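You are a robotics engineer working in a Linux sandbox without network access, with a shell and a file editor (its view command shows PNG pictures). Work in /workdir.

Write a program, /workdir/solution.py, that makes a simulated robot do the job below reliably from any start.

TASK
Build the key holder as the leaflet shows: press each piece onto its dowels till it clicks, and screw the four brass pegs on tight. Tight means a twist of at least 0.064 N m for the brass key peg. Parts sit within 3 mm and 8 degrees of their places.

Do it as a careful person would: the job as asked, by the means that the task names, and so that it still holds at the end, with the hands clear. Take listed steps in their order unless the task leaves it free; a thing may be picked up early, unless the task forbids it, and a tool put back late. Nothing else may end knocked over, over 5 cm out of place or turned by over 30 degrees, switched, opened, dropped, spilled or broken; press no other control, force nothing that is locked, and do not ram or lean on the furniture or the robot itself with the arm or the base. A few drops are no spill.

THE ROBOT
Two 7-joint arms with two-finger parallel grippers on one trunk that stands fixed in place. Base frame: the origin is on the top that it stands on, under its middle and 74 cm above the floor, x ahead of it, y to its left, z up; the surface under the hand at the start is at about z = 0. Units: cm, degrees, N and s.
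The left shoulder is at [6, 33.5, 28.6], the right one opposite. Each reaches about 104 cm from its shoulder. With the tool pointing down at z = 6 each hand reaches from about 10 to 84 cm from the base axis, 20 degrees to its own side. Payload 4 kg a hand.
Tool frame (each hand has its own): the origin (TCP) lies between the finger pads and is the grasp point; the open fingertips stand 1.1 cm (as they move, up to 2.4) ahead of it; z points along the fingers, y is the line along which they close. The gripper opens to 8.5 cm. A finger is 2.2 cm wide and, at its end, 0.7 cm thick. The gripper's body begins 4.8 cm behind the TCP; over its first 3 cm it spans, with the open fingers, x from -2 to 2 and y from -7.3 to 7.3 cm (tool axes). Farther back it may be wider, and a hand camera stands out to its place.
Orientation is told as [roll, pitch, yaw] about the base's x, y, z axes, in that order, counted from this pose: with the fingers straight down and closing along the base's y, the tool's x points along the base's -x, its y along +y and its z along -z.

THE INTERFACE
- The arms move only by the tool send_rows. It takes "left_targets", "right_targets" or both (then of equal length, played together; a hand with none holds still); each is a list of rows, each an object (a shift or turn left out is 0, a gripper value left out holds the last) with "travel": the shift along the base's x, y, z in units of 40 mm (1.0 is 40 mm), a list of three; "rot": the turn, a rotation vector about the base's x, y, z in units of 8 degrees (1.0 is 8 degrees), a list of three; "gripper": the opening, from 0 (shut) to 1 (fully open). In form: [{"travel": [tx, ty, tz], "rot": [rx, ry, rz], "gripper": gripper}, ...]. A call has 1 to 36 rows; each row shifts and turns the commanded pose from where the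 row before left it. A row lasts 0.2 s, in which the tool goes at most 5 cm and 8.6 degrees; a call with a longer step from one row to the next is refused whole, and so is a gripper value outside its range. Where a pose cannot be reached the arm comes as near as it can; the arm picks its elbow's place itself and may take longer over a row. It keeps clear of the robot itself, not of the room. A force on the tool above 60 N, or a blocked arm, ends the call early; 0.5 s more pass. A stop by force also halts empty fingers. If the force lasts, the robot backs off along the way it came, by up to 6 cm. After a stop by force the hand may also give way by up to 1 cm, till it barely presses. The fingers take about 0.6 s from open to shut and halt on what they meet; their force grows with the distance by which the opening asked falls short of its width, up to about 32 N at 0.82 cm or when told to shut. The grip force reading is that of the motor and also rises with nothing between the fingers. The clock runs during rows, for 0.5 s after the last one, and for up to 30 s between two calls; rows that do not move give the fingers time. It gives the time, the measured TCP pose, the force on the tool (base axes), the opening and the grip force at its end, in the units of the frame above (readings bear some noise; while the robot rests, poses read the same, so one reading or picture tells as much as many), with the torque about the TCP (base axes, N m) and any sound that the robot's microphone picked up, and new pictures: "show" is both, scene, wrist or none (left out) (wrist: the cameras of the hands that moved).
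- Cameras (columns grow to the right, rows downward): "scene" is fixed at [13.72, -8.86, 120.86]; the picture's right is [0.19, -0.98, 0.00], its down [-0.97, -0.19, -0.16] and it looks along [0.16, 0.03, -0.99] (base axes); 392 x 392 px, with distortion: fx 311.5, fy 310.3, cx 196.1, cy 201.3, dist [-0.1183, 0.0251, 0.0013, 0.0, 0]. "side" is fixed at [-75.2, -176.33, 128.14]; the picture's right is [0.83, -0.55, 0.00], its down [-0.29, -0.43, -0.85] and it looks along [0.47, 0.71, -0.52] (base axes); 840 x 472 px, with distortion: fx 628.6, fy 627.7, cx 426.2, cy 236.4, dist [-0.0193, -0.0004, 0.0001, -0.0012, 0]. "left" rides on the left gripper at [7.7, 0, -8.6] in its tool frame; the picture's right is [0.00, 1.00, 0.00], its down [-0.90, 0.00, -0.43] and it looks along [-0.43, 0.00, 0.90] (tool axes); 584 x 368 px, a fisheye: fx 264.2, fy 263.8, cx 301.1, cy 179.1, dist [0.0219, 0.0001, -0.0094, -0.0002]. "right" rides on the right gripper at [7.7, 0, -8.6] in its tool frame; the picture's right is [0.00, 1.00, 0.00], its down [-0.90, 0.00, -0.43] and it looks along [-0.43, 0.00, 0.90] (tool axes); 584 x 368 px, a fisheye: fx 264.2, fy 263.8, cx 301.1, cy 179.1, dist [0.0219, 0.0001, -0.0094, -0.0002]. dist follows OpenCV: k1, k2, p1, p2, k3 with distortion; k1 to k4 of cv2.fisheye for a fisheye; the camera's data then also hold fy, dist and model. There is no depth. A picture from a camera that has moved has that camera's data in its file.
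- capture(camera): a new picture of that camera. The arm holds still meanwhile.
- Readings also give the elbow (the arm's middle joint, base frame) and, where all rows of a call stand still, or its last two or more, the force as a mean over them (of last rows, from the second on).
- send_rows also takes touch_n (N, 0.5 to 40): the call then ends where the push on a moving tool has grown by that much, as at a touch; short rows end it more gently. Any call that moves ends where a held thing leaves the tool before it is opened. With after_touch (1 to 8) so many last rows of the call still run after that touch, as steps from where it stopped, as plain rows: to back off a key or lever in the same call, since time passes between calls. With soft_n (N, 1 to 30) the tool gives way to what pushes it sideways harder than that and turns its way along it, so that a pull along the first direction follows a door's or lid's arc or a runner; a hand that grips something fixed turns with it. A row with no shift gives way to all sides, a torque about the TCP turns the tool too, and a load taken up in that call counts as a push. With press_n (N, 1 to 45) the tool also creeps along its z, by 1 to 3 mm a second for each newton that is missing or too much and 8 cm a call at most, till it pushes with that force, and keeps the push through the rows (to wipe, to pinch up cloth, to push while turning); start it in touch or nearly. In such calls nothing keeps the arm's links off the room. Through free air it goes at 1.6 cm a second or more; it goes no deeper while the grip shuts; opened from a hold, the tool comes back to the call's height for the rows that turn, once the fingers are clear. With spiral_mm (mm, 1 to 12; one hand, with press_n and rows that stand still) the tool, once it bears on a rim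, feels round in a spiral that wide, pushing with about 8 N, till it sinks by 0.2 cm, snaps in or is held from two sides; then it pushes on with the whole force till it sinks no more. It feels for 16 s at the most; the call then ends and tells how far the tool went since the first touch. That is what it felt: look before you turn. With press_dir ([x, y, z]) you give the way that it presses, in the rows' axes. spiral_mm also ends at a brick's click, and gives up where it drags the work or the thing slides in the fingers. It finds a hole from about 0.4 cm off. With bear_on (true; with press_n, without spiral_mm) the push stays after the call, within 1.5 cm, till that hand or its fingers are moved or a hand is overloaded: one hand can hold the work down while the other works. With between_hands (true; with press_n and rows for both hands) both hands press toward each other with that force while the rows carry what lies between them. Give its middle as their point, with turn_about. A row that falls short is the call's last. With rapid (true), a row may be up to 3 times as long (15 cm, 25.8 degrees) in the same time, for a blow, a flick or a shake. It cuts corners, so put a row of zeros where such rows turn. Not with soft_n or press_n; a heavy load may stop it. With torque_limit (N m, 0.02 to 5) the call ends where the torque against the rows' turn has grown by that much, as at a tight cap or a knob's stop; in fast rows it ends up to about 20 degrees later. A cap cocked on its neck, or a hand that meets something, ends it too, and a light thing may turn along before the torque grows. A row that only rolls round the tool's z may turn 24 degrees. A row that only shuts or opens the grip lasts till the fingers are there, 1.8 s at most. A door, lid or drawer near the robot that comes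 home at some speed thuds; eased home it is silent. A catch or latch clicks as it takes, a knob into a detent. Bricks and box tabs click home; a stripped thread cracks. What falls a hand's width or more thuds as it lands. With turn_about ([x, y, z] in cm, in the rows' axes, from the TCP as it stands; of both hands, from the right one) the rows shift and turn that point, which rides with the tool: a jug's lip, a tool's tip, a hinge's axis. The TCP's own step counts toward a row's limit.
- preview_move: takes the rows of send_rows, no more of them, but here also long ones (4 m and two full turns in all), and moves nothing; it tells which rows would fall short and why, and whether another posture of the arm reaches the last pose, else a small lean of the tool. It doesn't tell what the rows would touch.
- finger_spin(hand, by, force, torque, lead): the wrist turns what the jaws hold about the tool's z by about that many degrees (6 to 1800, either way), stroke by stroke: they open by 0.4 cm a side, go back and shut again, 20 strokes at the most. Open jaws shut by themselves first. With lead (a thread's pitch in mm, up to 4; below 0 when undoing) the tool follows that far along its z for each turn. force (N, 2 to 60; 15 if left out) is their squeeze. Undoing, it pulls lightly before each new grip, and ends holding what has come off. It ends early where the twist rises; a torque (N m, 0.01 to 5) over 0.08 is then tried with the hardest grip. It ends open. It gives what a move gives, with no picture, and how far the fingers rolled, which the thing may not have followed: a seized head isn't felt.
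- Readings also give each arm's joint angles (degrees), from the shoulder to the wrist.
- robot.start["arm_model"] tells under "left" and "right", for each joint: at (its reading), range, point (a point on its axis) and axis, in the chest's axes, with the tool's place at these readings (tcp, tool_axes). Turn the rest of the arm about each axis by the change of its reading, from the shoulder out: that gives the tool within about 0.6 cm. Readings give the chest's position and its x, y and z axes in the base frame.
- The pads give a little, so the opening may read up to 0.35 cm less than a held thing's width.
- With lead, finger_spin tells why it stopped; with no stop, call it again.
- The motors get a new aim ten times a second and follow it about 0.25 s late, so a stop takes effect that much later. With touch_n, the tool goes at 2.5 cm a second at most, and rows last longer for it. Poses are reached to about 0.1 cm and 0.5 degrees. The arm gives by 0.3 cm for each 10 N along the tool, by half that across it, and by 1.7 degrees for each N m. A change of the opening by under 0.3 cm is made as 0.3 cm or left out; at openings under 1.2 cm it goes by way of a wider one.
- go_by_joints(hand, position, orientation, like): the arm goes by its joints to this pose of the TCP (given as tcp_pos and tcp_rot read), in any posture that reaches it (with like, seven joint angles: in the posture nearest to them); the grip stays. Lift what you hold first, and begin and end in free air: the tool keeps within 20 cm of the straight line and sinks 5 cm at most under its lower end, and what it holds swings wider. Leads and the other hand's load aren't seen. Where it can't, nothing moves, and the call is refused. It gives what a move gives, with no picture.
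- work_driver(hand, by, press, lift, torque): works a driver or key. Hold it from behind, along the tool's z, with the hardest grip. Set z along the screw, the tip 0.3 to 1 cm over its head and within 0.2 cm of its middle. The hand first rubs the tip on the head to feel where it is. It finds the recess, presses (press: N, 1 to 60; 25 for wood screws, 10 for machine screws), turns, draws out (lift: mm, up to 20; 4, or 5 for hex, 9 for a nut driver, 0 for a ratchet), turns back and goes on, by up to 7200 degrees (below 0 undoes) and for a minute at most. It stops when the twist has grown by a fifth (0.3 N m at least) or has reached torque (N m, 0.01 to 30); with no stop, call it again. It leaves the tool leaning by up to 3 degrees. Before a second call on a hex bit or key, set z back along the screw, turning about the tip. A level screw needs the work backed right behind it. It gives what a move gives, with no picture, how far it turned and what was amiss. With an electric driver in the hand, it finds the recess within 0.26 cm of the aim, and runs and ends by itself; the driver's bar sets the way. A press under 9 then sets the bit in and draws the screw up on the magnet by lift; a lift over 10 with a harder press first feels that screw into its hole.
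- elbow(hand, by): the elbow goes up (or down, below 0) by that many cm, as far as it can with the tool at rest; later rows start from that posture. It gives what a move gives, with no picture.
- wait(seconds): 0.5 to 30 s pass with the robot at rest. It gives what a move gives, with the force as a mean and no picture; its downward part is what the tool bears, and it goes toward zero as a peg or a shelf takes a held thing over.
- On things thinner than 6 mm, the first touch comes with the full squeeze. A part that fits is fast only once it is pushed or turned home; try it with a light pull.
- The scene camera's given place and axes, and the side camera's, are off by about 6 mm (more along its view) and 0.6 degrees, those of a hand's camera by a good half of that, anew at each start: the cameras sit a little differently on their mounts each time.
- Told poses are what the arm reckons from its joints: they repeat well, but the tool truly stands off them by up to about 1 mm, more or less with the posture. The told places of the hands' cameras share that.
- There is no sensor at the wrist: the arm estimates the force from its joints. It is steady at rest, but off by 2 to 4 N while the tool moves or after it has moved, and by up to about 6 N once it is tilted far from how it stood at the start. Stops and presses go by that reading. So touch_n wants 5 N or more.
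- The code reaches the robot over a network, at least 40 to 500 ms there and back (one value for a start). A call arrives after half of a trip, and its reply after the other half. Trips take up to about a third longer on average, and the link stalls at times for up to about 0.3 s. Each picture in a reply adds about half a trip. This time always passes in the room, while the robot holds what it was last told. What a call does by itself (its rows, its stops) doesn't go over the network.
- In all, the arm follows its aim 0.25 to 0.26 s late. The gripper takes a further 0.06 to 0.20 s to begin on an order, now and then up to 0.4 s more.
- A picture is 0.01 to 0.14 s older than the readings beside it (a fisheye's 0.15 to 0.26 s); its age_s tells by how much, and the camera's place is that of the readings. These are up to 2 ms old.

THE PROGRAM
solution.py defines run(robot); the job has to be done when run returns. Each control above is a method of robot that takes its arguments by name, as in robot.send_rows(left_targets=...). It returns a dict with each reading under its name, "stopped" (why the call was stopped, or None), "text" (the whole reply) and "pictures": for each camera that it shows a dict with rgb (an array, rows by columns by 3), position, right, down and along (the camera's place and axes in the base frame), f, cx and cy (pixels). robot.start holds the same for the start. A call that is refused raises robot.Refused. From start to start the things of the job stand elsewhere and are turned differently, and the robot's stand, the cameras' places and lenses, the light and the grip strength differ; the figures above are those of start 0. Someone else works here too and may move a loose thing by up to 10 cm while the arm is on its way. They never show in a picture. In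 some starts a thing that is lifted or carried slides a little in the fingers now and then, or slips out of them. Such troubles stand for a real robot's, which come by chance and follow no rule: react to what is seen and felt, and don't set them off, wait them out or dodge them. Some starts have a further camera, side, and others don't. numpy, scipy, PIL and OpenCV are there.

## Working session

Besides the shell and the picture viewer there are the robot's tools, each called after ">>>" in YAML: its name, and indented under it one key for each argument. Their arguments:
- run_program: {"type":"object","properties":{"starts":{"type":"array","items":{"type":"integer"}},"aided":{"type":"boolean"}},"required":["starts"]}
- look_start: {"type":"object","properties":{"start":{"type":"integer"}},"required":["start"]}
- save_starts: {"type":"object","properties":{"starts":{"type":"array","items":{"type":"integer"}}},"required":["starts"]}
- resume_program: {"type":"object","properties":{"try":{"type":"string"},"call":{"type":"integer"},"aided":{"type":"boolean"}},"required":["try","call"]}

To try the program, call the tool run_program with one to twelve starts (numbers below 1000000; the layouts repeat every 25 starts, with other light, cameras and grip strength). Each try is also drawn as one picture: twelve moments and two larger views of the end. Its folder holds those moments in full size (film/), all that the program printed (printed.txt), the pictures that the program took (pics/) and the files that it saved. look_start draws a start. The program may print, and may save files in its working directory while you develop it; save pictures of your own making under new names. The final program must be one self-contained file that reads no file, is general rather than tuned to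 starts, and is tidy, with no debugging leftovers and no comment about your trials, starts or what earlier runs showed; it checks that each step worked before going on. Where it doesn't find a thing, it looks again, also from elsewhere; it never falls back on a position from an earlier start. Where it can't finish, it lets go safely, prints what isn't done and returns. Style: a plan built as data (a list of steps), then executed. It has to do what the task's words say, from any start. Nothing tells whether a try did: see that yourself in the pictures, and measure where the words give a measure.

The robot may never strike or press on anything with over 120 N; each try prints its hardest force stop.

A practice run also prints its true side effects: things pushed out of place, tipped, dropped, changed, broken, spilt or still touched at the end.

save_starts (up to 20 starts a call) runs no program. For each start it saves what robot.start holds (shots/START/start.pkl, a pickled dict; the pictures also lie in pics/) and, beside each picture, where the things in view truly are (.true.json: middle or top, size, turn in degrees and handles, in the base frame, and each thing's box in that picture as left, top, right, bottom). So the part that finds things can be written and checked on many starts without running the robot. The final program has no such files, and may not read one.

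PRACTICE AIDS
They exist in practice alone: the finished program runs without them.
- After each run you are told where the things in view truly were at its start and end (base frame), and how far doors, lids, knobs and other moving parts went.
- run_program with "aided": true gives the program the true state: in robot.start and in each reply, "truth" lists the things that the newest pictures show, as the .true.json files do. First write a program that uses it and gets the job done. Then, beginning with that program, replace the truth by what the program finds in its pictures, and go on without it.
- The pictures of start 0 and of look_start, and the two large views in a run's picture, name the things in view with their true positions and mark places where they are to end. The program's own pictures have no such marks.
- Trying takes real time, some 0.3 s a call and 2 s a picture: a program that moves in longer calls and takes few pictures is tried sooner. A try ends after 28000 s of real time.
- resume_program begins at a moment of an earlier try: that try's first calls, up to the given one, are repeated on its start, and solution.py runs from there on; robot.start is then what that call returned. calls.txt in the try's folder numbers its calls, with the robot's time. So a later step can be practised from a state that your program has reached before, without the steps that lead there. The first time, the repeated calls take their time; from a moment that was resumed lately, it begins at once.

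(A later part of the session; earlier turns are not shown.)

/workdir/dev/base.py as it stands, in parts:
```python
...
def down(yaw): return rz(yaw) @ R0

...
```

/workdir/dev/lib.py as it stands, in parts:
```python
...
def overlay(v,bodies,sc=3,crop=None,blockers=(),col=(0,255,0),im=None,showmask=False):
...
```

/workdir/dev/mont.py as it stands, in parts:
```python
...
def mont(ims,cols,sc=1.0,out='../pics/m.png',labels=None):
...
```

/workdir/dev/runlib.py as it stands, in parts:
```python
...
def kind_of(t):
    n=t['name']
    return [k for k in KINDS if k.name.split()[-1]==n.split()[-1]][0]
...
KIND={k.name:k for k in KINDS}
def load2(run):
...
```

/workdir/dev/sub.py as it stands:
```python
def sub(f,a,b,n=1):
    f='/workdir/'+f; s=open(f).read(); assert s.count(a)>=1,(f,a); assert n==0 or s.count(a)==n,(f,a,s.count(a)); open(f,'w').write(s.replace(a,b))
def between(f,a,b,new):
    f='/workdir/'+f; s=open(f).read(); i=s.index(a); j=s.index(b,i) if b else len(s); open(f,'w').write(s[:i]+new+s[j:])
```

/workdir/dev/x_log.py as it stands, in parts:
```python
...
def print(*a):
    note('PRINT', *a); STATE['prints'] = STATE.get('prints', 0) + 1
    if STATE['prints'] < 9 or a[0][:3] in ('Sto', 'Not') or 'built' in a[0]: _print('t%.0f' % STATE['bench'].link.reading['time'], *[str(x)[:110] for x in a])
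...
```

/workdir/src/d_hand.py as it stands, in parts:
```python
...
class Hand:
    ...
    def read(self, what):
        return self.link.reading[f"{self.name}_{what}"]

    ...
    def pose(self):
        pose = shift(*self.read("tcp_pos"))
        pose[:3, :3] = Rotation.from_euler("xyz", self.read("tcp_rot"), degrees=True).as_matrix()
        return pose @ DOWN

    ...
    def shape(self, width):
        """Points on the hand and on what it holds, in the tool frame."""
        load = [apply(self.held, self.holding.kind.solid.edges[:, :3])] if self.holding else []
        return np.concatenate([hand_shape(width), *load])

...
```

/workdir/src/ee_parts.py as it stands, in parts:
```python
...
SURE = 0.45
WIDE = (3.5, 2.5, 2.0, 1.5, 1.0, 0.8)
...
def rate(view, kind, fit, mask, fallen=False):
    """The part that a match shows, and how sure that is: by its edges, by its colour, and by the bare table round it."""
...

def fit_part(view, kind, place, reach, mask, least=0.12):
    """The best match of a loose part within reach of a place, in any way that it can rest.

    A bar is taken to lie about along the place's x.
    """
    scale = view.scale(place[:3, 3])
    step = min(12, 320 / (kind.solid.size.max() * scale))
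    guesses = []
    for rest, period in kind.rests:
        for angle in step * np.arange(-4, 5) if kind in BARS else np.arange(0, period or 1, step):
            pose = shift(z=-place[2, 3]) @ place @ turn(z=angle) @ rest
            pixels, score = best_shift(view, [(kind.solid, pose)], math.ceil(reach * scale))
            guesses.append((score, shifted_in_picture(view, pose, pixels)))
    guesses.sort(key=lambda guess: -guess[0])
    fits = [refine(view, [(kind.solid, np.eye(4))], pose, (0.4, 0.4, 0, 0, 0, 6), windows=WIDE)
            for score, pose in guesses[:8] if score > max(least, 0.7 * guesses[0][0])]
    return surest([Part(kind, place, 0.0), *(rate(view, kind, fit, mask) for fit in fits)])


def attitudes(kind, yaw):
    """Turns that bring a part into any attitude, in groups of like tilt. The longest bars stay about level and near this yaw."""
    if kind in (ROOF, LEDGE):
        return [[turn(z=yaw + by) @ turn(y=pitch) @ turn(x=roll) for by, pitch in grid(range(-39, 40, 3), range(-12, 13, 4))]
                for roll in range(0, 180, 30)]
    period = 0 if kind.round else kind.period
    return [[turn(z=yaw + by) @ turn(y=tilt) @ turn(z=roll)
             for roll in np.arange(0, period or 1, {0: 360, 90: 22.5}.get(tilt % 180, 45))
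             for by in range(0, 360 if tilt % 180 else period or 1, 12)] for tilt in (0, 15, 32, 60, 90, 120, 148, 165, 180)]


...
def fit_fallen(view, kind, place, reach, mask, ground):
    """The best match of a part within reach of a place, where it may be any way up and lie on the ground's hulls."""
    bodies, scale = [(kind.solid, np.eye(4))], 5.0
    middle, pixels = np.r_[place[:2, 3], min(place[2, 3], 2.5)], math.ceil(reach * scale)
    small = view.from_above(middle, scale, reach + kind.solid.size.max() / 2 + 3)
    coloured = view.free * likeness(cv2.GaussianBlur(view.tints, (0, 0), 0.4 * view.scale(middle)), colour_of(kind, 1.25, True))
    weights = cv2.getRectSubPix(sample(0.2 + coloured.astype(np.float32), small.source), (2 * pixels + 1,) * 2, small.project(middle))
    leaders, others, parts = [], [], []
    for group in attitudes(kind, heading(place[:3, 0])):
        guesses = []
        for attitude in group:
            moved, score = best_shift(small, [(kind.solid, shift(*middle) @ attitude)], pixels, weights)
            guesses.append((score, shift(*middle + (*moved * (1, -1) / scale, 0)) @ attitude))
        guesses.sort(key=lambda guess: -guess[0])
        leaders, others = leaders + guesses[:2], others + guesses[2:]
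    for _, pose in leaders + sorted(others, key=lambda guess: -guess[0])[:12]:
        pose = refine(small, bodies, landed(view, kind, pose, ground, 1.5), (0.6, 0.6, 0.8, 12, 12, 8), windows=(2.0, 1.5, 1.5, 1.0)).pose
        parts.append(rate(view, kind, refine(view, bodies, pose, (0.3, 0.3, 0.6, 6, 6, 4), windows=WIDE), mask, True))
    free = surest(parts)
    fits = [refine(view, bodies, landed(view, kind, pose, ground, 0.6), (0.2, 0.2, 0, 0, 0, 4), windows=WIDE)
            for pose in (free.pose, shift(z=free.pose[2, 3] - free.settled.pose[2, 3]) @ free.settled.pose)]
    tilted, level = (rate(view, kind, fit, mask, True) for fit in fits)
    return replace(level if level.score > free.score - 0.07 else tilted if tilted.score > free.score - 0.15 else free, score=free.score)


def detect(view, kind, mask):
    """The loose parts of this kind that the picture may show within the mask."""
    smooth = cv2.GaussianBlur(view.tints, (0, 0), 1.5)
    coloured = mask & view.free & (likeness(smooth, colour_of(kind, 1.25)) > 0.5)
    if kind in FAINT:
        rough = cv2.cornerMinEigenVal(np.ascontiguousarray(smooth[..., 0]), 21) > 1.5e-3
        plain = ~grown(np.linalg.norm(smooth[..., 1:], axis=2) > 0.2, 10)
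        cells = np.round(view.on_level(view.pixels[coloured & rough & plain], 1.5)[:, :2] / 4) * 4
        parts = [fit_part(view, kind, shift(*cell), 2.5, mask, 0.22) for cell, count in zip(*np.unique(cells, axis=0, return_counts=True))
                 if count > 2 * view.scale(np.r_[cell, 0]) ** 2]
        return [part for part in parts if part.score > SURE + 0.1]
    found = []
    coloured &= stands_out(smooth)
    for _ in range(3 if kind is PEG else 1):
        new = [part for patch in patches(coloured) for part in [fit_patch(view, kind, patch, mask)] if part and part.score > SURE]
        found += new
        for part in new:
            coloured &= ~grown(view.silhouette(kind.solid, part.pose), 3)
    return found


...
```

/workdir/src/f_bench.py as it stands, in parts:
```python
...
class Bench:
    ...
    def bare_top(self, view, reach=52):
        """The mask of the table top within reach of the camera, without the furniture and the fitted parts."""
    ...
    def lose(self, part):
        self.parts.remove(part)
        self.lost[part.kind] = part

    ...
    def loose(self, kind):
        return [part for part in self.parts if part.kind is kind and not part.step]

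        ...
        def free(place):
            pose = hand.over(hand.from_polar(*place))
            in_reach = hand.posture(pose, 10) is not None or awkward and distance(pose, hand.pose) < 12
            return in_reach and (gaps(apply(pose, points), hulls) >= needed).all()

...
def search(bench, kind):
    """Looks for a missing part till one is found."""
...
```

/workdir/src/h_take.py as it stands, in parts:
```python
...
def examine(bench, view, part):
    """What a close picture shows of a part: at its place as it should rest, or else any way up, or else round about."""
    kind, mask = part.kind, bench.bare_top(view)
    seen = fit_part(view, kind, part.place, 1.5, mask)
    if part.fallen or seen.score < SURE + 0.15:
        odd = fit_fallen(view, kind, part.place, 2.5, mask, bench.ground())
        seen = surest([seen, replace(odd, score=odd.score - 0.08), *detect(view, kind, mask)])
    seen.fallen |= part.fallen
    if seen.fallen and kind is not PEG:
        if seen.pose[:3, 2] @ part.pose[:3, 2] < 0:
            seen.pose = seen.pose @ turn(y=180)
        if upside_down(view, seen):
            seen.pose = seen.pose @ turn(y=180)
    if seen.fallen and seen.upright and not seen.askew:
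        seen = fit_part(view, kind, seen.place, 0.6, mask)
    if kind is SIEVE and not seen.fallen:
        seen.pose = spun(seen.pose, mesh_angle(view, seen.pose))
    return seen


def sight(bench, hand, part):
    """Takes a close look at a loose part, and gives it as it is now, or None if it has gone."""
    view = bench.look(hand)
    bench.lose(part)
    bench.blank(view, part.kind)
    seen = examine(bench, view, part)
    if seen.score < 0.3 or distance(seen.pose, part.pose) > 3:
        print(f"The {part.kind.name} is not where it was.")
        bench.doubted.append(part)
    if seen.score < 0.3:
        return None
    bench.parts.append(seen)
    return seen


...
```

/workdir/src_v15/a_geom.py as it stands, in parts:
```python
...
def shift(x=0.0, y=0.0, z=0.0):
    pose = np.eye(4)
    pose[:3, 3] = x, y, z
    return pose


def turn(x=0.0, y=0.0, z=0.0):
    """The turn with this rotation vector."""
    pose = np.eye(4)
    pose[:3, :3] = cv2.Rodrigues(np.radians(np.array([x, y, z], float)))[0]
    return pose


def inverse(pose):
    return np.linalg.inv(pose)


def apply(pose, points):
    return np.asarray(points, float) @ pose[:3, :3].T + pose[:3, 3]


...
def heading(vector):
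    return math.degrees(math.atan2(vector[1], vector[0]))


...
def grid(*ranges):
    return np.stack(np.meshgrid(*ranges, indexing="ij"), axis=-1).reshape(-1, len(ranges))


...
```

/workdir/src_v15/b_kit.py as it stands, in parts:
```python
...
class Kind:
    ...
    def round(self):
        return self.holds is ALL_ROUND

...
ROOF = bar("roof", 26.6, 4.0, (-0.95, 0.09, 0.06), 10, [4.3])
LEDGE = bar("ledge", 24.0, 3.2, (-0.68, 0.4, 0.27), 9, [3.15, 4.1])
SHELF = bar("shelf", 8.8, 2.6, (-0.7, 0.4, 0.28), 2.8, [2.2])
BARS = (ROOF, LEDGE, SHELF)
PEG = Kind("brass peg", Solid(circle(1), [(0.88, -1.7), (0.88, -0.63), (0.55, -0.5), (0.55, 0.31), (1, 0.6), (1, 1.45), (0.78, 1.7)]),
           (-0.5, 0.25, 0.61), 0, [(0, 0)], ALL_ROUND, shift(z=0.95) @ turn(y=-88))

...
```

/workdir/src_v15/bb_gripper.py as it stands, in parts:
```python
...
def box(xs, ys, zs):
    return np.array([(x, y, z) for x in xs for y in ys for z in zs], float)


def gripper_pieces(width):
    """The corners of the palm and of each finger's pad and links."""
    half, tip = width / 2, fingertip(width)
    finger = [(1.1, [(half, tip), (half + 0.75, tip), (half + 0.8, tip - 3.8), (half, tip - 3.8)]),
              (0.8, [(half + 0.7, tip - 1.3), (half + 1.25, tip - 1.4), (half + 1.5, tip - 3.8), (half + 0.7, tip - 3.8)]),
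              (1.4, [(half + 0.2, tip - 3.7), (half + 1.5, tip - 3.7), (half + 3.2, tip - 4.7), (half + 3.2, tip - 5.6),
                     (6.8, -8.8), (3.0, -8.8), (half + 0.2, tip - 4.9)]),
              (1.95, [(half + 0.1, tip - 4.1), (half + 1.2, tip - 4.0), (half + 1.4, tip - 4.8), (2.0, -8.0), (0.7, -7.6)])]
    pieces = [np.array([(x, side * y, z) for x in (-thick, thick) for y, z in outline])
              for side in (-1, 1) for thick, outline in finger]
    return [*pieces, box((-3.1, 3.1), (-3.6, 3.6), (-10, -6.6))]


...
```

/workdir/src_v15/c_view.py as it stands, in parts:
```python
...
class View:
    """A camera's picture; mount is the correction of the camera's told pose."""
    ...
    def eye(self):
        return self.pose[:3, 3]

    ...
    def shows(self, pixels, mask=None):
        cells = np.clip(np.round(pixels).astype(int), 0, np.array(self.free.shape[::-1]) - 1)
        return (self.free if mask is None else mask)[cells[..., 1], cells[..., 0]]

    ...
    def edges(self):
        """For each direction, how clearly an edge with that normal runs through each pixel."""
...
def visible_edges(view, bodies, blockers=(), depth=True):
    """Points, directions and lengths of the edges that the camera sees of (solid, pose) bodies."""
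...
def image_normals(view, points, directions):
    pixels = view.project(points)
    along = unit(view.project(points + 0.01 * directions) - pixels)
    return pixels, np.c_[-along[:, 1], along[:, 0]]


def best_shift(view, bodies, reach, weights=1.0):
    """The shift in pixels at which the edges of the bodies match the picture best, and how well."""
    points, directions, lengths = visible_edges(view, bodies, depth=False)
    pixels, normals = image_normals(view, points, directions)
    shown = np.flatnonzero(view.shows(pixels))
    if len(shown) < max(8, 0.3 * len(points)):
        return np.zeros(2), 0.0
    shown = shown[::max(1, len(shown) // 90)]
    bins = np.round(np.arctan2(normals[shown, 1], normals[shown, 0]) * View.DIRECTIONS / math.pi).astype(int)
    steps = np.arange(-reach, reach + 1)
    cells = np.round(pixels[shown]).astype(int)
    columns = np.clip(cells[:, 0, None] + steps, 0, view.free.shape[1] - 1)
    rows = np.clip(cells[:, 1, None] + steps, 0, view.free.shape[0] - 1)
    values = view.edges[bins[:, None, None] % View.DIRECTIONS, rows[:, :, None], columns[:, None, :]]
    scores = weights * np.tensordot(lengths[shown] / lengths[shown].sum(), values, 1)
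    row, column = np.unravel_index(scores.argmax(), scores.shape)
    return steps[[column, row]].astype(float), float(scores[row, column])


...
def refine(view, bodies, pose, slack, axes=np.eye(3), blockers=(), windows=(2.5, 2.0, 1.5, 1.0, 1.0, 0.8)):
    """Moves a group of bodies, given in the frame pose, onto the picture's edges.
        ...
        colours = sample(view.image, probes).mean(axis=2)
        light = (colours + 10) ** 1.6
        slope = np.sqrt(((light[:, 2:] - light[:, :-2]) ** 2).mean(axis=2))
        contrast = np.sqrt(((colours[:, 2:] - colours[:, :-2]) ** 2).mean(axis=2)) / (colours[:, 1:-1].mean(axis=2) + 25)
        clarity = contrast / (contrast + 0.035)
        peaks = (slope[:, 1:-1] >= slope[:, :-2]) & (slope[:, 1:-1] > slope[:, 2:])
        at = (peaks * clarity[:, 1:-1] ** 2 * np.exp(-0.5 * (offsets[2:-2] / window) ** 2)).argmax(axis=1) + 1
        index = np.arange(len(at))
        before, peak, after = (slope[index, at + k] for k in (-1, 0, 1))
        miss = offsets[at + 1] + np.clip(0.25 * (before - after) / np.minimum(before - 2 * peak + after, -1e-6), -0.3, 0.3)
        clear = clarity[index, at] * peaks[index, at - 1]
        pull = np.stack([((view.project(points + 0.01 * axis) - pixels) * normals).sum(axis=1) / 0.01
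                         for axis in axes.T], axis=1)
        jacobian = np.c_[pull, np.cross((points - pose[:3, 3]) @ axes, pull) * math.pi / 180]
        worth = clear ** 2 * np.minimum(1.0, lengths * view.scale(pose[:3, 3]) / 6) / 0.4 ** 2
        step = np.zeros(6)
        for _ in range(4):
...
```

View /workdir/pics/m.png

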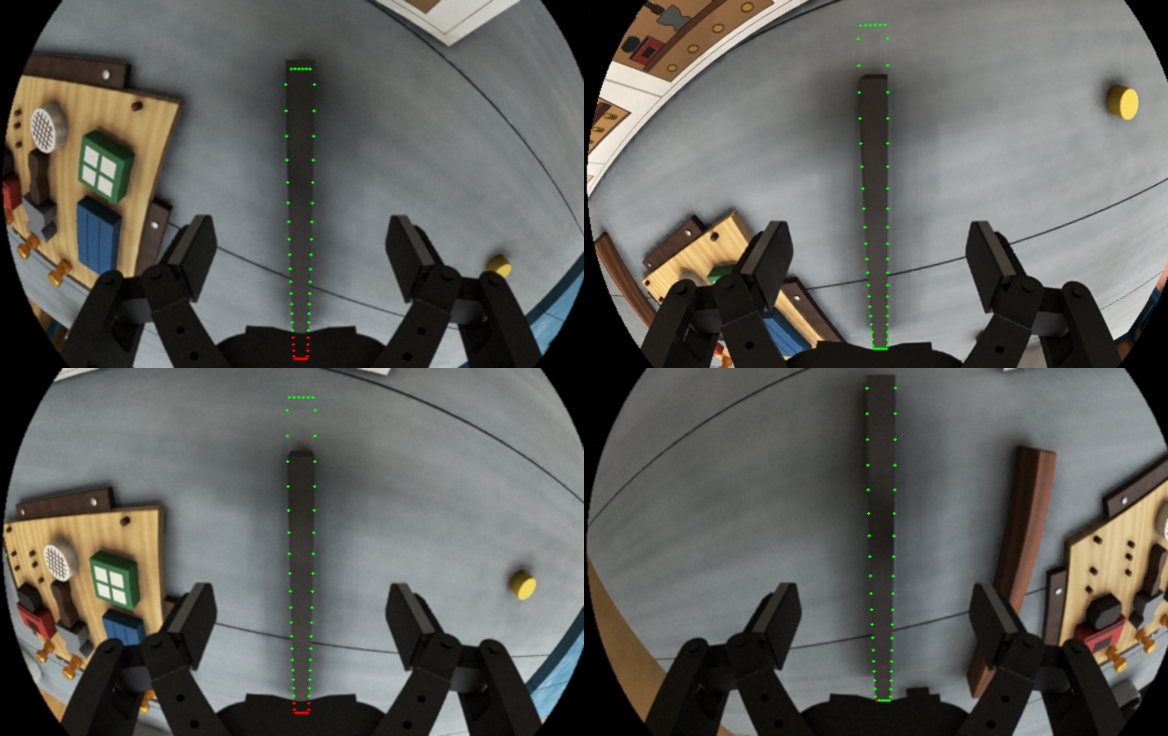

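```bash
cd /workdir; python - <<'E'
import sys; sys.path.insert(0,'dev')
from sub import *
sub('src/ee_parts.py','21) > 1.5e-3','21) > 1e-3')
sub('src/ee_parts.py','if count > 2 * view.scale','if count > 1.2 * view.scale')
sub('src/h_take.py','replace(odd, score=odd.score - 0.08)','replace(odd, score=odd.score - (0.08 if part.fallen else 0.18))')
sub('src/h_take.py','''    if seen.score < 0.3 or distance''','''    if seen.score < SURE - 0.05 or distance''')
sub('src/h_take.py','''    if seen.score < 0.3:
''','''    if seen.score < SURE - 0.05:
''')
E
cd dev; cat > t67.py <<'E'
from runlib import *
import re
for run in '013_start4 016_start4 017_start0 017_start2 017_start3 017_start7'.split():
    b,L,view=load2(run); notes=open(f'../runs/{run}/notes.txt').read()
    for i,l in enumerate(L):
        if l[0]!='sight': continue
        m=re.search(r' p%d +sight ([a-z ]+?) (\(|None|True)(.*)'%(i+1),notes)
        if not m or m.group(1) not in ('roof','ledge'): continue
        k=KIND[m.group(1)]; v=view(i); p=b.loose(k)[0]; b.lose(p); mask=b.bare_top(v)
        t=[t for t in l[2]['truth'] if kind_of(t) is k][0]
        if t['tilt'] not in (0,90) or t['centre'][2]>2.1: continue
        place=shift(*t['centre'])@turn(z=heading(p.pose[:3,0])); row=[]
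        for off in (-3,-1.2,0,1.2,3):
            s=fit_part(v,k,place@shift(off),float(sys.argv[1]),mask); row.append('%5.1f(%.2f)'%((inverse(place)@s.pose)[0,3],s.score))
        print(run,i,k.name[:4],'tool at %5.1f'%(inverse(v.hand.pose)@place)[0,3],*row)
E
python t67.py 1.5;echo; python t67.py 4
```

```text
013_start4 75 roof tool at  -4.2  -3.2(0.89)  -3.0(0.86)  -1.5(0.76)  -0.6(0.69)   1.6(0.68)
013_start4 76 roof tool at  -5.6  -3.2(0.72)   0.7(0.68)   0.1(0.81)  -0.5(0.72)   2.1(0.63)
013_start4 78 roof tool at  -6.5  -2.8(0.71)  -2.7(0.70)  -1.3(0.64)  -0.5(0.68)   1.4(0.63)
013_start4 81 roof tool at  -7.1  -3.2(0.73)   0.5(0.78)   0.1(0.84)  -0.4(0.77)   1.5(0.63)
013_start4 83 roof tool at  -2.9  -1.3(0.67)  -1.2(0.67)   0.0(0.68)  -0.6(0.65)   2.4(0.58)
013_start4 85 roof tool at  -1.5  -1.8(0.71)  -0.1(0.78)  -0.1(0.79)  -0.1(0.79)   2.1(0.60)
013_start4 86 roof tool at  -4.3  -1.2(0.71)   0.1(0.91)   0.1(0.91)  -0.6(0.71)   3.0(0.85)
013_start4 89 ledg tool at  -4.2  -1.6(0.45)  -0.3(0.58)   0.2(0.73)  -0.2(0.61)   1.2(0.60)
016_start4 74 roof tool at  -4.3  -1.4(0.69)   0.1(0.89)   0.1(0.89)   0.5(0.83)   1.8(0.80)
016_start4 77 ledg tool at  -4.2  -1.6(0.48)  -0.2(0.63)   0.0(0.71)  -0.2(0.63)   2.2(0.61)
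017_start0 71 roof tool at  -4.3  -2.7(0.79)  -2.7(0.79)  -0.1(0.84)  -0.1(0.84)   1.9(0.69)
017_start0 74 ledg tool at  -3.4  -0.7(0.64)   0.2(0.80)   0.2(0.80)   0.2(0.80)   1.6(0.54)
017_start2 73 roof tool at  -4.3  -1.8(0.76)  -1.5(0.77)  -0.4(0.69)  -0.1(0.75)   1.0(0.61)
017_start2 75 roof tool at  -4.4  -1.9(0.76)  -0.0(0.87)  -0.0(0.86)   0.2(0.81)   1.7(0.73)
017_start2 78 ledg tool at  -4.1  -1.5(0.46)  -0.2(0.57)   0.1(0.74)   0.1(0.74)   1.7(0.49)
017_start3 79 roof tool at  -4.4  -1.6(0.79)  -0.6(0.69)  -0.0(0.92)   0.9(0.75)   1.1(0.78)
017_start3 82 ledg tool at  -4.1  -1.5(0.71)   0.2(0.71)  -0.0(0.90)  -0.0(0.90)   1.4(0.73)
017_start7 84 roof tool at  -4.0  -2.1(0.74)  -0.1(0.91)  -0.1(0.91)   0.6(0.71)   1.9(0.77)
017_start7 87 ledg tool at  -3.0  -1.2(0.48)   0.1(0.80)   0.1(0.81)   0.7(0.67)   1.1(0.60)
017_start7 90 ledg tool at  -4.1  -1.5(0.55)   0.3(0.76)   0.1(0.85)   0.1(0.83)   1.6(0.56)

013_start4 75 roof tool at  -4.2  -3.2(0.89)  -3.0(0.86)  -1.5(0.76)  -1.5(0.76)   0.6(0.69)
013_start4 76 roof tool at  -5.6  -3.2(0.72)  -1.6(0.67)   0.1(0.81)  -0.5(0.72)  -1.7(0.70)
013_start4 78 roof tool at  -6.5  -2.8(0.71)  -2.7(0.70)  -1.3(0.64)  -0.5(0.68)  -2.6(0.69)
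013_start4 81 roof tool at  -7.1  -3.2(0.73)   0.5(0.78)   0.1(0.84)  -0.4(0.77)  -1.5(0.73)
013_start4 83 roof tool at  -2.9  -1.3(0.67)  -1.2(0.67)   0.0(0.68)  -0.9(0.62)   2.4(0.58)
013_start4 85 roof tool at  -1.5  -1.8(0.71)  -0.1(0.78)  -0.1(0.79)  -0.1(0.79)   2.1(0.60)
013_start4 86 roof tool at  -4.3  -1.2(0.71)   1.1(0.75)   0.1(0.91)  -0.6(0.71)   3.0(0.85)
013_start4 89 ledg tool at  -4.2  -1.6(0.45)  -0.3(0.58)   0.2(0.73)  -0.2(0.61)  -1.4(0.47)
016_start4 74 roof tool at  -4.3  -1.4(0.69)   0.1(0.89)   0.1(0.89)   0.5(0.83)   1.8(0.80)
016_start4 77 ledg tool at  -4.2  -1.6(0.48)  -0.2(0.63)   0.0(0.71)  -0.2(0.63)  -1.6(0.49)
017_start0 71 roof tool at  -4.3  -2.7(0.79)  -2.7(0.79)  -0.1(0.84)  -1.0(0.71)  -2.7(0.79)
017_start0 74 ledg tool at  -3.4   1.7(0.54)  -0.6(0.64)   0.2(0.80)   0.2(0.80)   1.6(0.54)
017_start2 73 roof tool at  -4.3  -1.8(0.76)  -1.5(0.77)  -0.4(0.69)  -0.1(0.75)   0.8(0.61)
017_start2 75 roof tool at  -4.4  -1.9(0.76)  -0.0(0.87)  -0.0(0.86)   0.2(0.81)   1.7(0.73)
017_start2 78 ledg tool at  -4.1  -1.5(0.46)  -0.3(0.56)   0.1(0.74)   0.1(0.74)   1.7(0.49)
017_start3 79 roof tool at  -4.4  -1.6(0.79)  -0.6(0.69)  -0.0(0.92)   0.9(0.75)   1.1(0.78)
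017_start3 82 ledg tool at  -4.1   1.4(0.73)   0.2(0.71)  -0.0(0.90)  -0.0(0.90)   1.4(0.73)
017_start7 84 roof tool at  -4.0  -2.1(0.74)  -0.1(0.91)  -0.1(0.91)   0.6(0.71)   1.9(0.77)
017_start7 87 ledg tool at  -3.0  -1.2(0.48)   0.1(0.80)   0.1(0.81)   0.7(0.67)   1.1(0.59)
017_start7 90 ledg tool at  -4.1  -1.5(0.55)   0.3(0.76)   0.1(0.85)   0.1(0.83)  -1.1(0.56)
```

```bash
cd /workdir; python - <<'E'
import sys; sys.path.insert(0,'dev')
from sub import *
sub('src/c_view.py','''def best_shift(view, bodies, reach, weights=1.0):''','''def edge_strengths(view, pixels, normals, across, down):
    """How clearly edges with these normals run through the pixels, for each of these shifts across and down."""
    bins = np.round(np.arctan2(normals[:, 1], normals[:, 0]) * View.DIRECTIONS / math.pi).astype(int) % View.DIRECTIONS
    cells = np.round(pixels).astype(int)
    columns = np.clip(cells[:, 0, None] + across, 0, view.free.shape[1] - 1)
    rows = np.clip(cells[:, 1, None] + down, 0, view.free.shape[0] - 1)
    return view.edges[bins[:, None, None], rows[:, :, None], columns[:, None, :]]


def lengthwise(view, solid, pose):
    """The pose of a bar, moved along its x to where its long edges begin and end in the picture."""
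    points, directions, _ = visible_edges(view, [(solid, pose)], depth=False)
    lines = np.unique(np.round(apply(inverse(pose), points[np.abs(directions @ pose[:3, 0]) > 0.99])[:, 1:], 2), axis=0)
    span, spare = round(solid.size[0] * 10), 50
    stations = (np.arange(span + 2 * spare) + 0.5 - span / 2 - spare) / 10
    scores = -0.01 * np.abs(np.arange(-spare, spare + 1))
    for y, z in lines:
        pixels, normals = image_normals(view, apply(pose, grid(stations, [y], [z])), pose[:3, 0])
        strengths, shown = edge_strengths(view, pixels, normals, (-1, 0, 1), (-1, 0, 1)).max(axis=(1, 2)), view.shows(pixels)
        if shown[spare:-spare].any():
            usual = np.median(strengths[spare:-spare][shown[spare:-spare]])
            scores += usual * np.convolve(shown * (np.minimum(strengths, usual) - usual / 2), np.ones(span), "valid")
    return pose @ shift((scores.argmax() - spare) / 10)


def best_shift(view, bodies, reach, weights=1.0):''')
sub('src/c_view.py','''    bins = np.round(np.arctan2(normals[shown, 1], normals[shown, 0]) * View.DIRECTIONS / math.pi).astype(int)
    steps = np.arange(-reach, reach + 1)
    cells = np.round(pixels[shown]).astype(int)
    columns = np.clip(cells[:, 0, None] + steps, 0, view.free.shape[1] - 1)
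    rows = np.clip(cells[:, 1, None] + steps, 0, view.free.shape[0] - 1)
    values = view.edges[bins[:, None, None] % View.DIRECTIONS, rows[:, :, None], columns[:, None, :]]
''','''    steps = np.arange(-reach, reach + 1)
    values = edge_strengths(view, pixels[shown], normals[shown], steps, steps)
''')
sub('src/c_view.py','''def edge_strengths(view, pixels, normals, across, down):
    """How clearly edges with these normals run through the pixels, for each of these shifts across and down."""''','''def edge_strengths(view, pixels, normals, steps):
    """How clearly edges with these normals run through the pixels, when shifted by these steps down and across."""''')
sub('src/c_view.py','None] + across,','None] + steps,'); sub('src/c_view.py','None] + down,','None] + steps,')
sub('src/c_view.py','(-1, 0, 1), (-1, 0, 1))','(-1, 0, 1))'); sub('src/c_view.py','steps, steps)','steps)')
E
cd dev; cat > t68.py <<'E'
from runlib import *
import re
for run in '013_start4 016_start4 017_start0 017_start2 017_start3 017_start7'.split():
    b,L,view=load2(run); notes=open(f'../runs/{run}/notes.txt').read()
    for i,l in enumerate(L):
        if l[0] not in ('sight','line_up'): continue
        v=view(i)
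        if l[0]=='sight':
            m=re.search(r' p%d +sight ([a-z ]+?) (\(|None|True)(.*)'%(i+1),notes)
            if not m or m.group(1) not in ('roof','ledge','shelf'): continue
            k=KIND[m.group(1)]; p=b.loose(k)[0]
        else:
            p=v.hand.holding; k=p.kind
            if k not in BARS: continue
        t=[t for t in l[2]['truth'] if kind_of(t) is k][0]
        P=p.pose.copy(); P[:3,3]=t['centre']; P=refine(v,[(k.solid,np.eye(4))],P,(.2,.2,0,0,0,2),windows=WIDE).pose; row=[]
        for off in (-3,-1.2,0,1.2,3):
            Q=refine(v,[(k.solid,np.eye(4))],P@shift(off),(.2,.2,0,0,0,2),windows=WIDE).pose
            Q=lengthwise(v,k.solid,Q); Q2=refine(v,[(k.solid,np.eye(4))],Q,(.2,.2,0,0,0,2),windows=WIDE).pose
            row.append('%5.1f/%5.2f'%((inverse(P)@Q)[0,3],(inverse(P)@Q2)[0,3]))
        print(run,i,l[0][:4],k.name[:4],'%5.1f'%(inverse(v.hand.pose)@P)[0,3],*row)
E
python t68.py
```

```text
013_start4 75 sigh roof  -4.1  -3.5/-3.36  -3.5/-3.40  -3.5/-3.39  -3.5/-3.37  -2.0/-1.97
013_start4 76 sigh roof  -5.7   0.0/ 0.00   0.0/ 0.00   0.0/ 0.00  -0.0/ 0.00   0.1/ 0.00
013_start4 77 line roof  -5.9  -0.6/-0.70  -0.0/-0.00   2.5/ 2.46   3.2/ 3.20   5.5/ 5.53
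013_start4 78 sigh roof  -6.4  -2.6/-2.60  -2.6/-2.62  -0.2/-0.00  -0.2/-0.00  -0.3/-0.00
013_start4 79 line roof  -7.0  -0.4/-0.29  -0.4/-0.29  -0.4/-0.29  -0.5/-0.48  -0.4/-0.29
013_start4 80 line roof  -6.9  -0.4/-0.30  -0.5/-0.31  -0.4/-0.31  -0.4/-0.30  -0.4/-0.31
013_start4 81 sigh roof  -7.2  -0.1/ 0.00  -0.2/-0.00  -0.1/ 0.00  -0.2/-0.02  -0.1/ 0.00
013_start4 82 line roof  -7.6  -0.2/-0.00  -0.5/-0.33  -0.1/-0.00  -0.1/-0.00  -0.2/-0.29
013_start4 83 sigh roof  -2.9  -1.5/-1.28  -1.5/-1.28  -1.5/-1.28  -1.6/-1.31  -1.5/-1.30
013_start4 84 line roof  -1.4  -5.8/-5.57  -5.8/-5.57   4.9/ 4.92   4.7/ 4.71   4.2/ 4.06
013_start4 85 sigh roof  -1.4  -0.0/-0.01  -0.0/-0.01  -0.0/-0.01   0.0/-0.00   0.1/-0.00
013_start4 86 sigh roof  -4.2   0.0/ 0.00  -0.0/ 0.00   0.0/ 0.00   0.1/ 0.00   0.0/ 0.00
013_start4 87 line roof  -4.4   0.7/ 0.79   0.5/ 0.58   0.5/ 0.58   0.7/ 0.79   0.6/ 0.59
013_start4 89 sigh ledg  -4.2  -0.2/-0.00  -0.0/-0.00  -0.1/-0.00  -0.1/-0.00  -0.1/-0.00
013_start4 90 line ledg  -4.0   0.1/ 0.00   0.1/ 0.00   0.1/ 0.00   0.0/ 0.00   0.1/ 0.00
013_start4 92 sigh shel  -3.0  -0.2/-0.00  -0.2/-0.00  -0.2/-0.00  -0.2/-0.00  -0.1/-0.00
016_start4 74 sigh roof  -4.2   0.1/ 0.00   0.1/ 0.00   0.1/ 0.00   0.1/ 0.00   0.1/ 0.00
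016_start4 75 line roof  -4.4   0.5/ 0.50   0.5/ 0.49   5.0/ 4.94   6.2/ 6.25   7.5/ 7.39
016_start4 77 sigh ledg  -4.2  -0.3/-0.29  -0.2/-0.00  -0.1/-0.00  -0.2/-0.00  -0.1/-0.00
016_start4 78 line ledg  -3.9   0.2/ 0.12   0.2/ 0.12   0.2/ 0.12   0.2/ 0.12   0.3/ 0.12
016_start4 81 sigh shel  -2.9  -0.2/-0.00  -0.2/-0.00  -0.3/-0.49  -0.3/-0.49  -0.3/-0.49
016_start4 84 sigh shel   2.2  -0.2/-0.27  -0.3/-0.27  -0.3/-0.27  -0.3/-0.27  -0.2/-0.27
016_start4 85 line shel   1.9  -0.1/-0.00  -0.0/-0.00  -0.1/-0.00   0.0/ 0.00  -0.0/-0.00
017_start0 71 sigh roof  -4.3   0.0/-0.00  -0.0/-0.00  -0.0/-0.00   0.0/-0.00   0.0/-0.00
017_start0 72 line roof  -4.4  -0.7/-0.56   0.0/ 0.00   0.1/ 0.00   0.1/ 0.00   0.0/ 0.00
017_start0 74 sigh ledg  -3.4   0.1/ 0.12   0.1/ 0.00   0.1/ 0.12   0.1/ 0.12   0.1/ 0.12
017_start0 75 line ledg  -3.1  -0.0/-0.00  -0.1/-0.00  -0.1/-0.00  -0.0/-0.00  -0.1/-0.00
017_start0 77 sigh shel  -3.3   0.4/ 0.00   0.3/-0.00   0.4/ 0.58   0.3/ 0.00   0.3/ 0.00
017_start0 79 sigh shel   2.6  -0.0/-0.00  -0.1/-0.00  -0.0/-0.00   0.0/-0.00  -0.0/-0.00
017_start0 80 line shel   2.1  -0.2/ 0.00  -0.1/ 0.00  -0.1/ 0.00  -0.1/ 0.01  -0.1/ 0.01
017_start2 73 sigh roof  -4.2  -1.0/-1.08  -1.0/-1.06  -0.7/-0.69  -0.1/ 0.00  -0.7/-0.68
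017_start2 75 sigh roof  -4.4   0.1/ 0.00   0.1/ 0.00   0.1/ 0.01   0.1/ 0.00   0.0/ 0.00
017_start2 76 line roof  -4.3   0.0/-0.00   0.0/-0.00   0.0/-0.00   0.0/ 0.00   0.0/ 0.00
017_start2 78 sigh ledg  -4.2  -0.1/ 0.00  -0.1/ 0.00  -0.1/ 0.00  -0.0/ 0.00  -0.1/-0.00
017_start2 79 line ledg  -3.9   0.1/ 0.00   0.1/ 0.00   0.1/ 0.00   0.1/ 0.00   0.0/ 0.00
017_start2 81 sigh shel   1.0  -0.8/-0.58  -0.8/-0.57  -0.7/-0.37  -0.6/-0.17  -0.5/-0.03
017_start2 82 sigh shel  -3.2  -0.5/-0.59  -0.4/-0.38  -0.4/-0.36  -0.4/-0.36  -0.5/-0.59
017_start2 84 sigh shel   2.4   0.0/ 0.00   0.0/ 0.00   0.0/ 0.00  -0.1/ 0.00  -0.1/ 0.00
017_start2 85 line shel   2.3   0.1/-0.00   0.1/-0.00   0.1/-0.00   0.1/ 0.00   0.0/ 0.00
017_start3 79 sigh roof  -4.4  -0.0/ 0.00  -0.0/ 0.00  -0.0/ 0.00  -0.0/-0.00  -0.1/-0.00
017_start3 80 line roof  -4.4  -3.0/-3.00  -1.2/-1.20   0.0/ 0.00  -0.1/ 0.01   0.0/ 0.00
017_start3 82 sigh ledg  -4.1  -0.0/-0.00  -0.0/-0.00  -0.0/-0.00  -0.1/-0.00  -0.1/-0.00
017_start3 83 line ledg  -4.3  -0.1/-0.00  -0.1/-0.00  -0.0/-0.00   0.0/-0.00   0.0/-0.00
017_start3 85 sigh shel  -3.2  -0.3/-0.00  -0.3/-0.00  -0.3/-0.00  -0.2/-0.00  -0.3/-0.00
017_start3 88 sigh shel   2.6  -0.1/-0.00  -0.1/-0.00   0.0/ 0.00  -0.1/-0.00  -0.1/-0.00
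017_start3 89 line shel   2.1   0.1/ 0.01   0.1/ 0.00   0.0/ 0.00  -0.0/ 0.00   0.2/ 0.00
017_start7 84 sigh roof  -4.1   0.1/-0.00   0.0/-0.00   0.1/ 0.00   0.1/-0.00   0.1/-0.00
017_start7 85 line roof  -4.2  -0.0/ 0.00  -0.0/-0.00   0.0/ 0.00  -0.0/ 0.00   7.8/ 7.63
017_start7 87 sigh ledg  -3.0   0.0/-0.00   0.1/ 0.13   0.1/ 0.13   0.1/ 0.13   0.0/ 0.13
017_start7 90 sigh ledg  -4.2   0.0/ 0.00  -0.0/ 0.00   0.0/ 0.00   0.0/ 0.00   0.0/ 0.00
017_start7 91 line ledg  -4.0   0.1/ 0.00   0.1/ 0.00   0.1/ 0.00   0.1/ 0.00   0.1/ 0.00
017_start7 93 sigh shel   2.7  -0.6/-0.36  -0.5/-0.33  -0.4/-0.33  -0.3/-0.33  -0.3/-0.33
017_start7 94 sigh shel  -3.1  -0.2/-0.00  -0.3/ 0.00  -0.3/ 0.00  -0.3/-0.54  -0.2/-0.00
017_start7 96 sigh shel  -2.2  -0.4/-0.37  -0.4/-0.37  -0.4/-0.36  -0.3/-0.01  -0.4/-0.37
017_start7 97 line shel  -2.3  -0.6/-0.56  -0.5/-0.46  -0.4/-0.00  -0.4/-0.00   3.5/ 3.63
```

```bash
cd /workdir/dev; cat > t69.py <<'E'
from runlib import *
ims=[]
for run,i in (('013_start4',75),('013_start4',78),('013_start4',83),('017_start2',73),('016_start4',75),('013_start4',87)):
    b,L,view=load2(run); v=view(i); k=ROOF; p=[p for p in b.parts if p.kind is ROOF][0]
    t=[t for t in L[i][2]['truth'] if kind_of(t) is k][0]; P=p.pose.copy(); P[:3,3]=t['centre']
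    im=overlay(v,[(k.solid,P)],sc=1.5); raw=overlay(v,[],sc=1.5)
    ims.append(np.hstack([raw[:,320:580],im[:,320:580]]))
mont(ims,3,1.0)
E
python t69.py
```

```text
(no output)
```

View /workdir/pics/m.png

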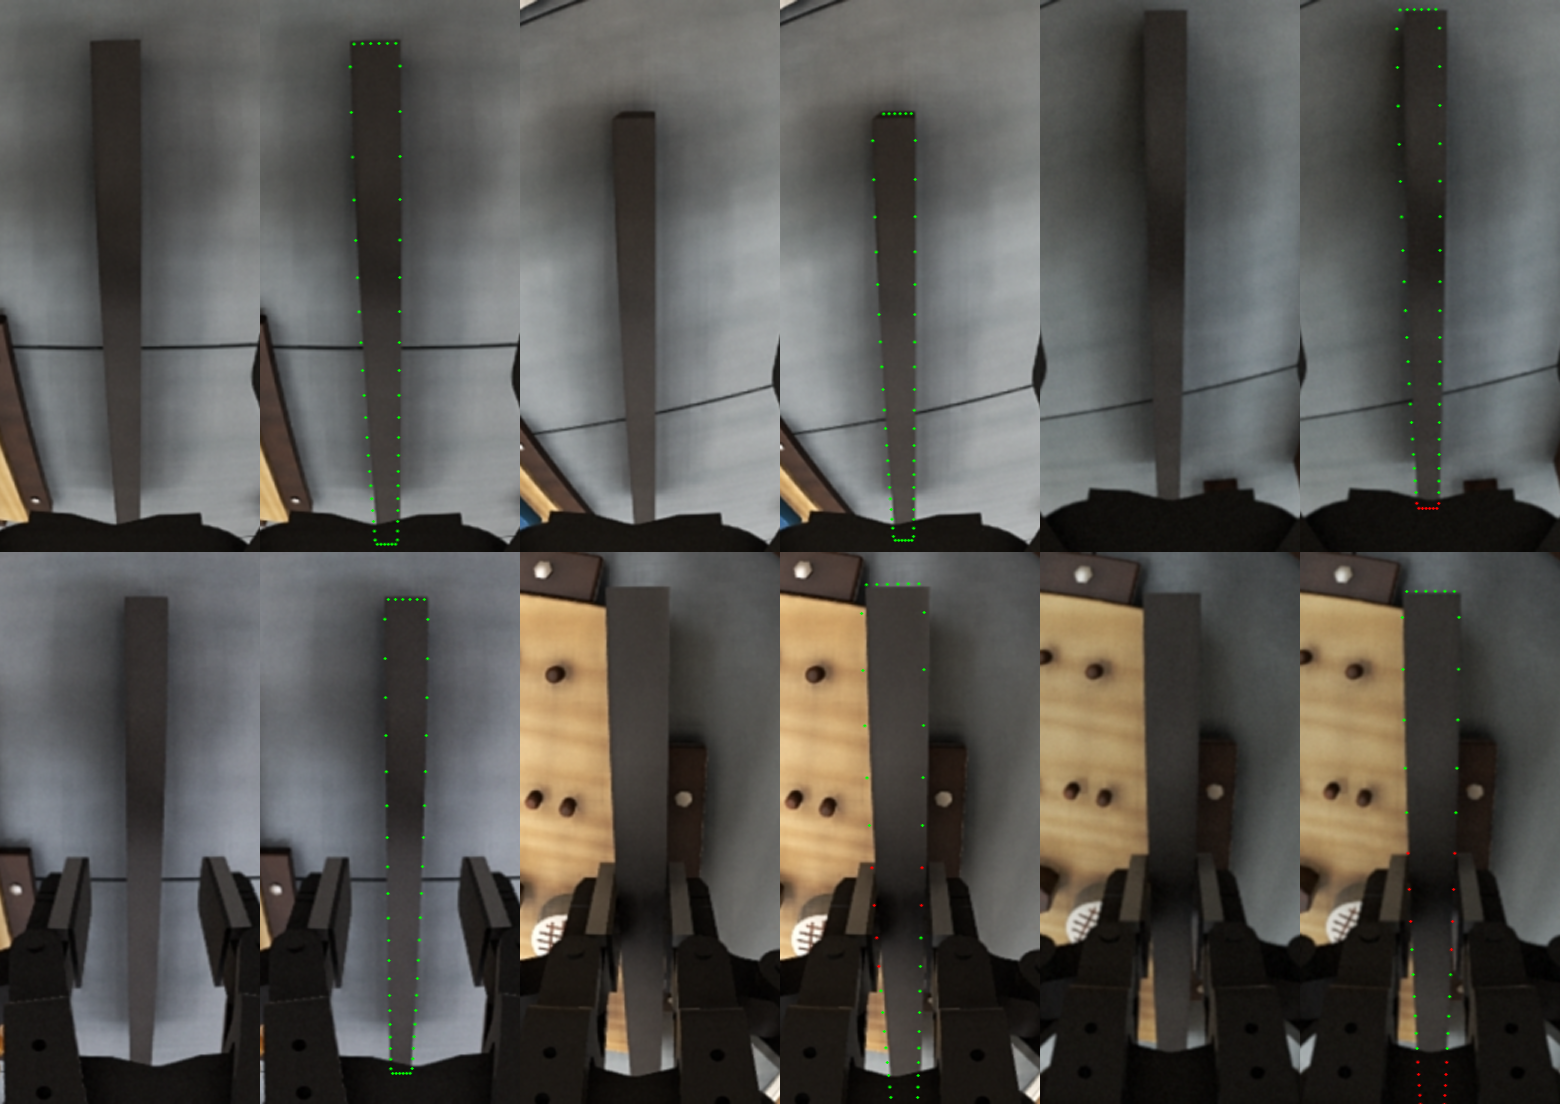

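```bash
cd /workdir; python - <<'E'
import sys; sys.path.insert(0,'dev')
from sub import *
sub('src/bb_gripper.py','return [*pieces, box((-3.1, 3.1), (-3.6, 3.6), (-10, -6.6))]','return [*pieces, np.r_[box((-3.1, 3.1), (-3.6, 3.6), (-10, -6.6)), box((-2, 2), (-2, 2), [-4.8])]]')
sub('src/ee_parts.py','''def fit_part(view, kind, place, reach, mask, least=0.12):''','''def polished(view, kind, pose, slack):
    """The match of a part near this pose. The ends of a long bar count for little in that, so they are sought as well."""
    bodies = [(kind.solid, np.eye(4))]
    fit = refine(view, bodies, pose, slack, windows=WIDE)
    return refine(view, bodies, lengthwise(view, kind.solid, fit.pose), slack, windows=WIDE) if kind in LONG else fit


def fit_part(view, kind, place, reach, mask, least=0.12):''')
sub('src/ee_parts.py','''    fits = [refine(view, [(kind.solid, np.eye(4))], pose, (0.4, 0.4, 0, 0, 0, 6), windows=WIDE)
            for score, pose in guesses[:8] if''','''    fits = [polished(view, kind, pose, (0.4, 0.4, 0, 0, 0, 6)) for score, pose in guesses[:8] if''')
sub('src/ee_parts.py','''    if kind in (ROOF, LEDGE):''','''    if kind in LONG:''')
sub('src/ee_parts.py','''rate(view, kind, refine(view, bodies, pose, (0.3, 0.3, 0.6, 6, 6, 4), windows=WIDE), mask, True)''','''rate(view, kind, polished(view, kind, pose, (0.3, 0.3, 0.6, 6, 6, 4)), mask, True)''')
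sub('src/b_kit.py','''BARS = (ROOF, LEDGE, SHELF)
''','''BARS = (ROOF, LEDGE, SHELF)
LONG = (ROOF, LEDGE)
''')
E
cd dev; python t67.py 1.5; OMP_NUM_THREADS=1 OPENBLAS_NUM_THREADS=1 python t63.py | cut -c1-200
```

```text
013_start4 75 roof tool at  -4.2  -0.1(0.79)  -0.1(0.79)  -0.1(0.79)  -0.1(0.79)  -0.1(0.79)
013_start4 76 roof tool at  -5.6   0.1(0.63)   0.1(0.63)   0.1(0.63)   0.1(0.63)   0.1(0.63)
013_start4 78 roof tool at  -6.5  -0.1(0.74)  -0.1(0.74)  -0.1(0.74)  -0.1(0.74)  -0.1(0.74)
013_start4 81 roof tool at  -7.1   0.1(0.66)   0.1(0.65)   0.1(0.65)   0.1(0.66)   0.1(0.65)
013_start4 83 roof tool at  -2.9   0.0(0.56)   0.0(0.56)   0.0(0.56)   0.0(0.56)   0.0(0.56)
013_start4 85 roof tool at  -1.5  -3.3(0.65)  -0.8(0.65)  -0.7(0.65)   0.8(0.65)   1.3(0.64)
013_start4 86 roof tool at  -4.3   0.1(0.73)   0.1(0.73)   0.1(0.73)   0.1(0.73)   0.1(0.73)
013_start4 89 ledg tool at  -4.2   0.0(0.57)   0.0(0.55)   0.0(0.56)   0.0(0.56)   0.0(0.56)
016_start4 74 roof tool at  -4.3   0.1(0.88)   0.1(0.88)   0.1(0.88)   0.1(0.88)   0.1(0.88)
016_start4 77 ledg tool at  -4.2   0.2(0.61)   0.2(0.63)   0.2(0.64)   0.0(0.60)   0.0(0.60)
017_start0 71 roof tool at  -4.3  -0.1(0.71)  -0.1(0.71)  -0.1(0.71)  -0.1(0.71)  -0.1(0.71)
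017_start0 74 ledg tool at  -3.4   0.2(0.72)   0.2(0.72)   0.1(0.70)   0.1(0.69)   0.2(0.72)
017_start2 73 roof tool at  -4.3  -0.1(0.73)  -0.1(0.73)  -0.1(0.73)  -0.1(0.73)  -0.1(0.73)
017_start2 75 roof tool at  -4.4  -0.0(0.89)  -0.0(0.89)  -0.0(0.89)  -0.0(0.89)  -0.0(0.89)
017_start2 78 ledg tool at  -4.1   0.1(0.71)   0.1(0.71)   0.1(0.71)   0.1(0.71)   0.1(0.71)
017_start3 79 roof tool at  -4.4  -0.0(0.87)  -0.0(0.87)  -0.0(0.87)  -0.0(0.87)   0.0(0.87)
017_start3 82 ledg tool at  -4.1  -0.0(0.68)  -0.0(0.68)  -0.0(0.68)  -0.0(0.68)  -0.0(0.78)
017_start7 84 roof tool at  -4.0  -0.1(0.79)  -0.1(0.79)  -0.1(0.79)  -0.1(0.79)  -0.1(0.79)
017_start7 87 ledg tool at  -3.0   0.1(0.83)   0.1(0.83)   0.1(0.84)   0.1(0.83)   0.1(0.82)
017_start7 90 ledg tool at  -4.1   0.1(0.79)   0.1(0.78)   0.1(0.78)   0.1(0.79)   0.1(0.79)
011_start10 37s n16 wrong [] | sieve T[0.79 0.79 0.79] F[] mortar T[0.81 0.81 0.81] F[]
011_start16 28s n16 wrong [] | sieve T[0.91 0.9  0.9 ] F[] mortar T[0.68 0.64 0.64] F[]
011_start22 28s n16 wrong [] | sieve T[0.82 0.82 0.81] F[] mortar T[0.84 0.84 0.83] F[]
011_start8 32s n16 wrong [] | door T[0.58 0.5 ] F[] sieve T[0.93 0.93 0.81] F[] mortar T[0.87 0.86 0.86] F[]
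012_start0 25s n16 wrong [] | sieve T[0.93 0.93 0.93] F[] mortar T[0.76 0.76 0.76] F[]
012_start1 31s n16 wrong [] | sieve T[0.76 0.76 0.76] F[] pestle T[0.76 0.67] F[0.63 0.51 0.48] mortar T[0.8  0.79 0.79] F[]
013_start1 24s n16 wrong [] | sieve T[0.65 0.64] F[] mortar T[0.73 0.72 0.61] F[]
013_start2 33s n16 wrong [] | sieve T[0.88 0.88 0.88] F[] mortar T[0.8  0.79 0.79] F[]
013_start4 32s n16 wrong [] | sieve T[0.83 0.83 0.83] F[] mortar T[0.75 0.72 0.72] F[]
014_start3 33s n16 wrong [] | sieve T[0.82 0.81 0.74] F[] mortar T[0.9 0.9 0.9] F[]
014_start6 26s n16 wrong [] | sieve T[0.88 0.88 0.64] F[] mortar T[0.84 0.83 0.83] F[]
015_start1 27s n16 wrong [] | sieve T[0.67 0.67 0.67] F[] mortar T[0.7  0.69 0.61] F[]
015_start4 31s n16 wrong [] | sieve T[0.86 0.86 0.86] F[] mortar T[0.76 0.76 0.76] F[]
016_start4 29s n16 wrong [] | sieve T[0.87 0.87 0.87] F[] mortar T[0.73 0.73 0.73] F[]
017_start0 26s n16 wrong [] | sieve T[0.71 0.71] F[] mortar T[0.82 0.82 0.75] F[]
017_start2 35s n16 wrong [] | sieve T[0.9 0.9 0.9] F[] mortar T[0.84 0.84 0.83] F[]
017_start3 28s n16 wrong [] | sieve T[0.72 0.71 0.71] F[] mortar T[0.89 0.89 0.89] F[]
017_start7 33s n16 wrong [] | sieve T[0.87 0.87 0.85] F[] mortar T[0.83 0.82 0.82] F[]
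```

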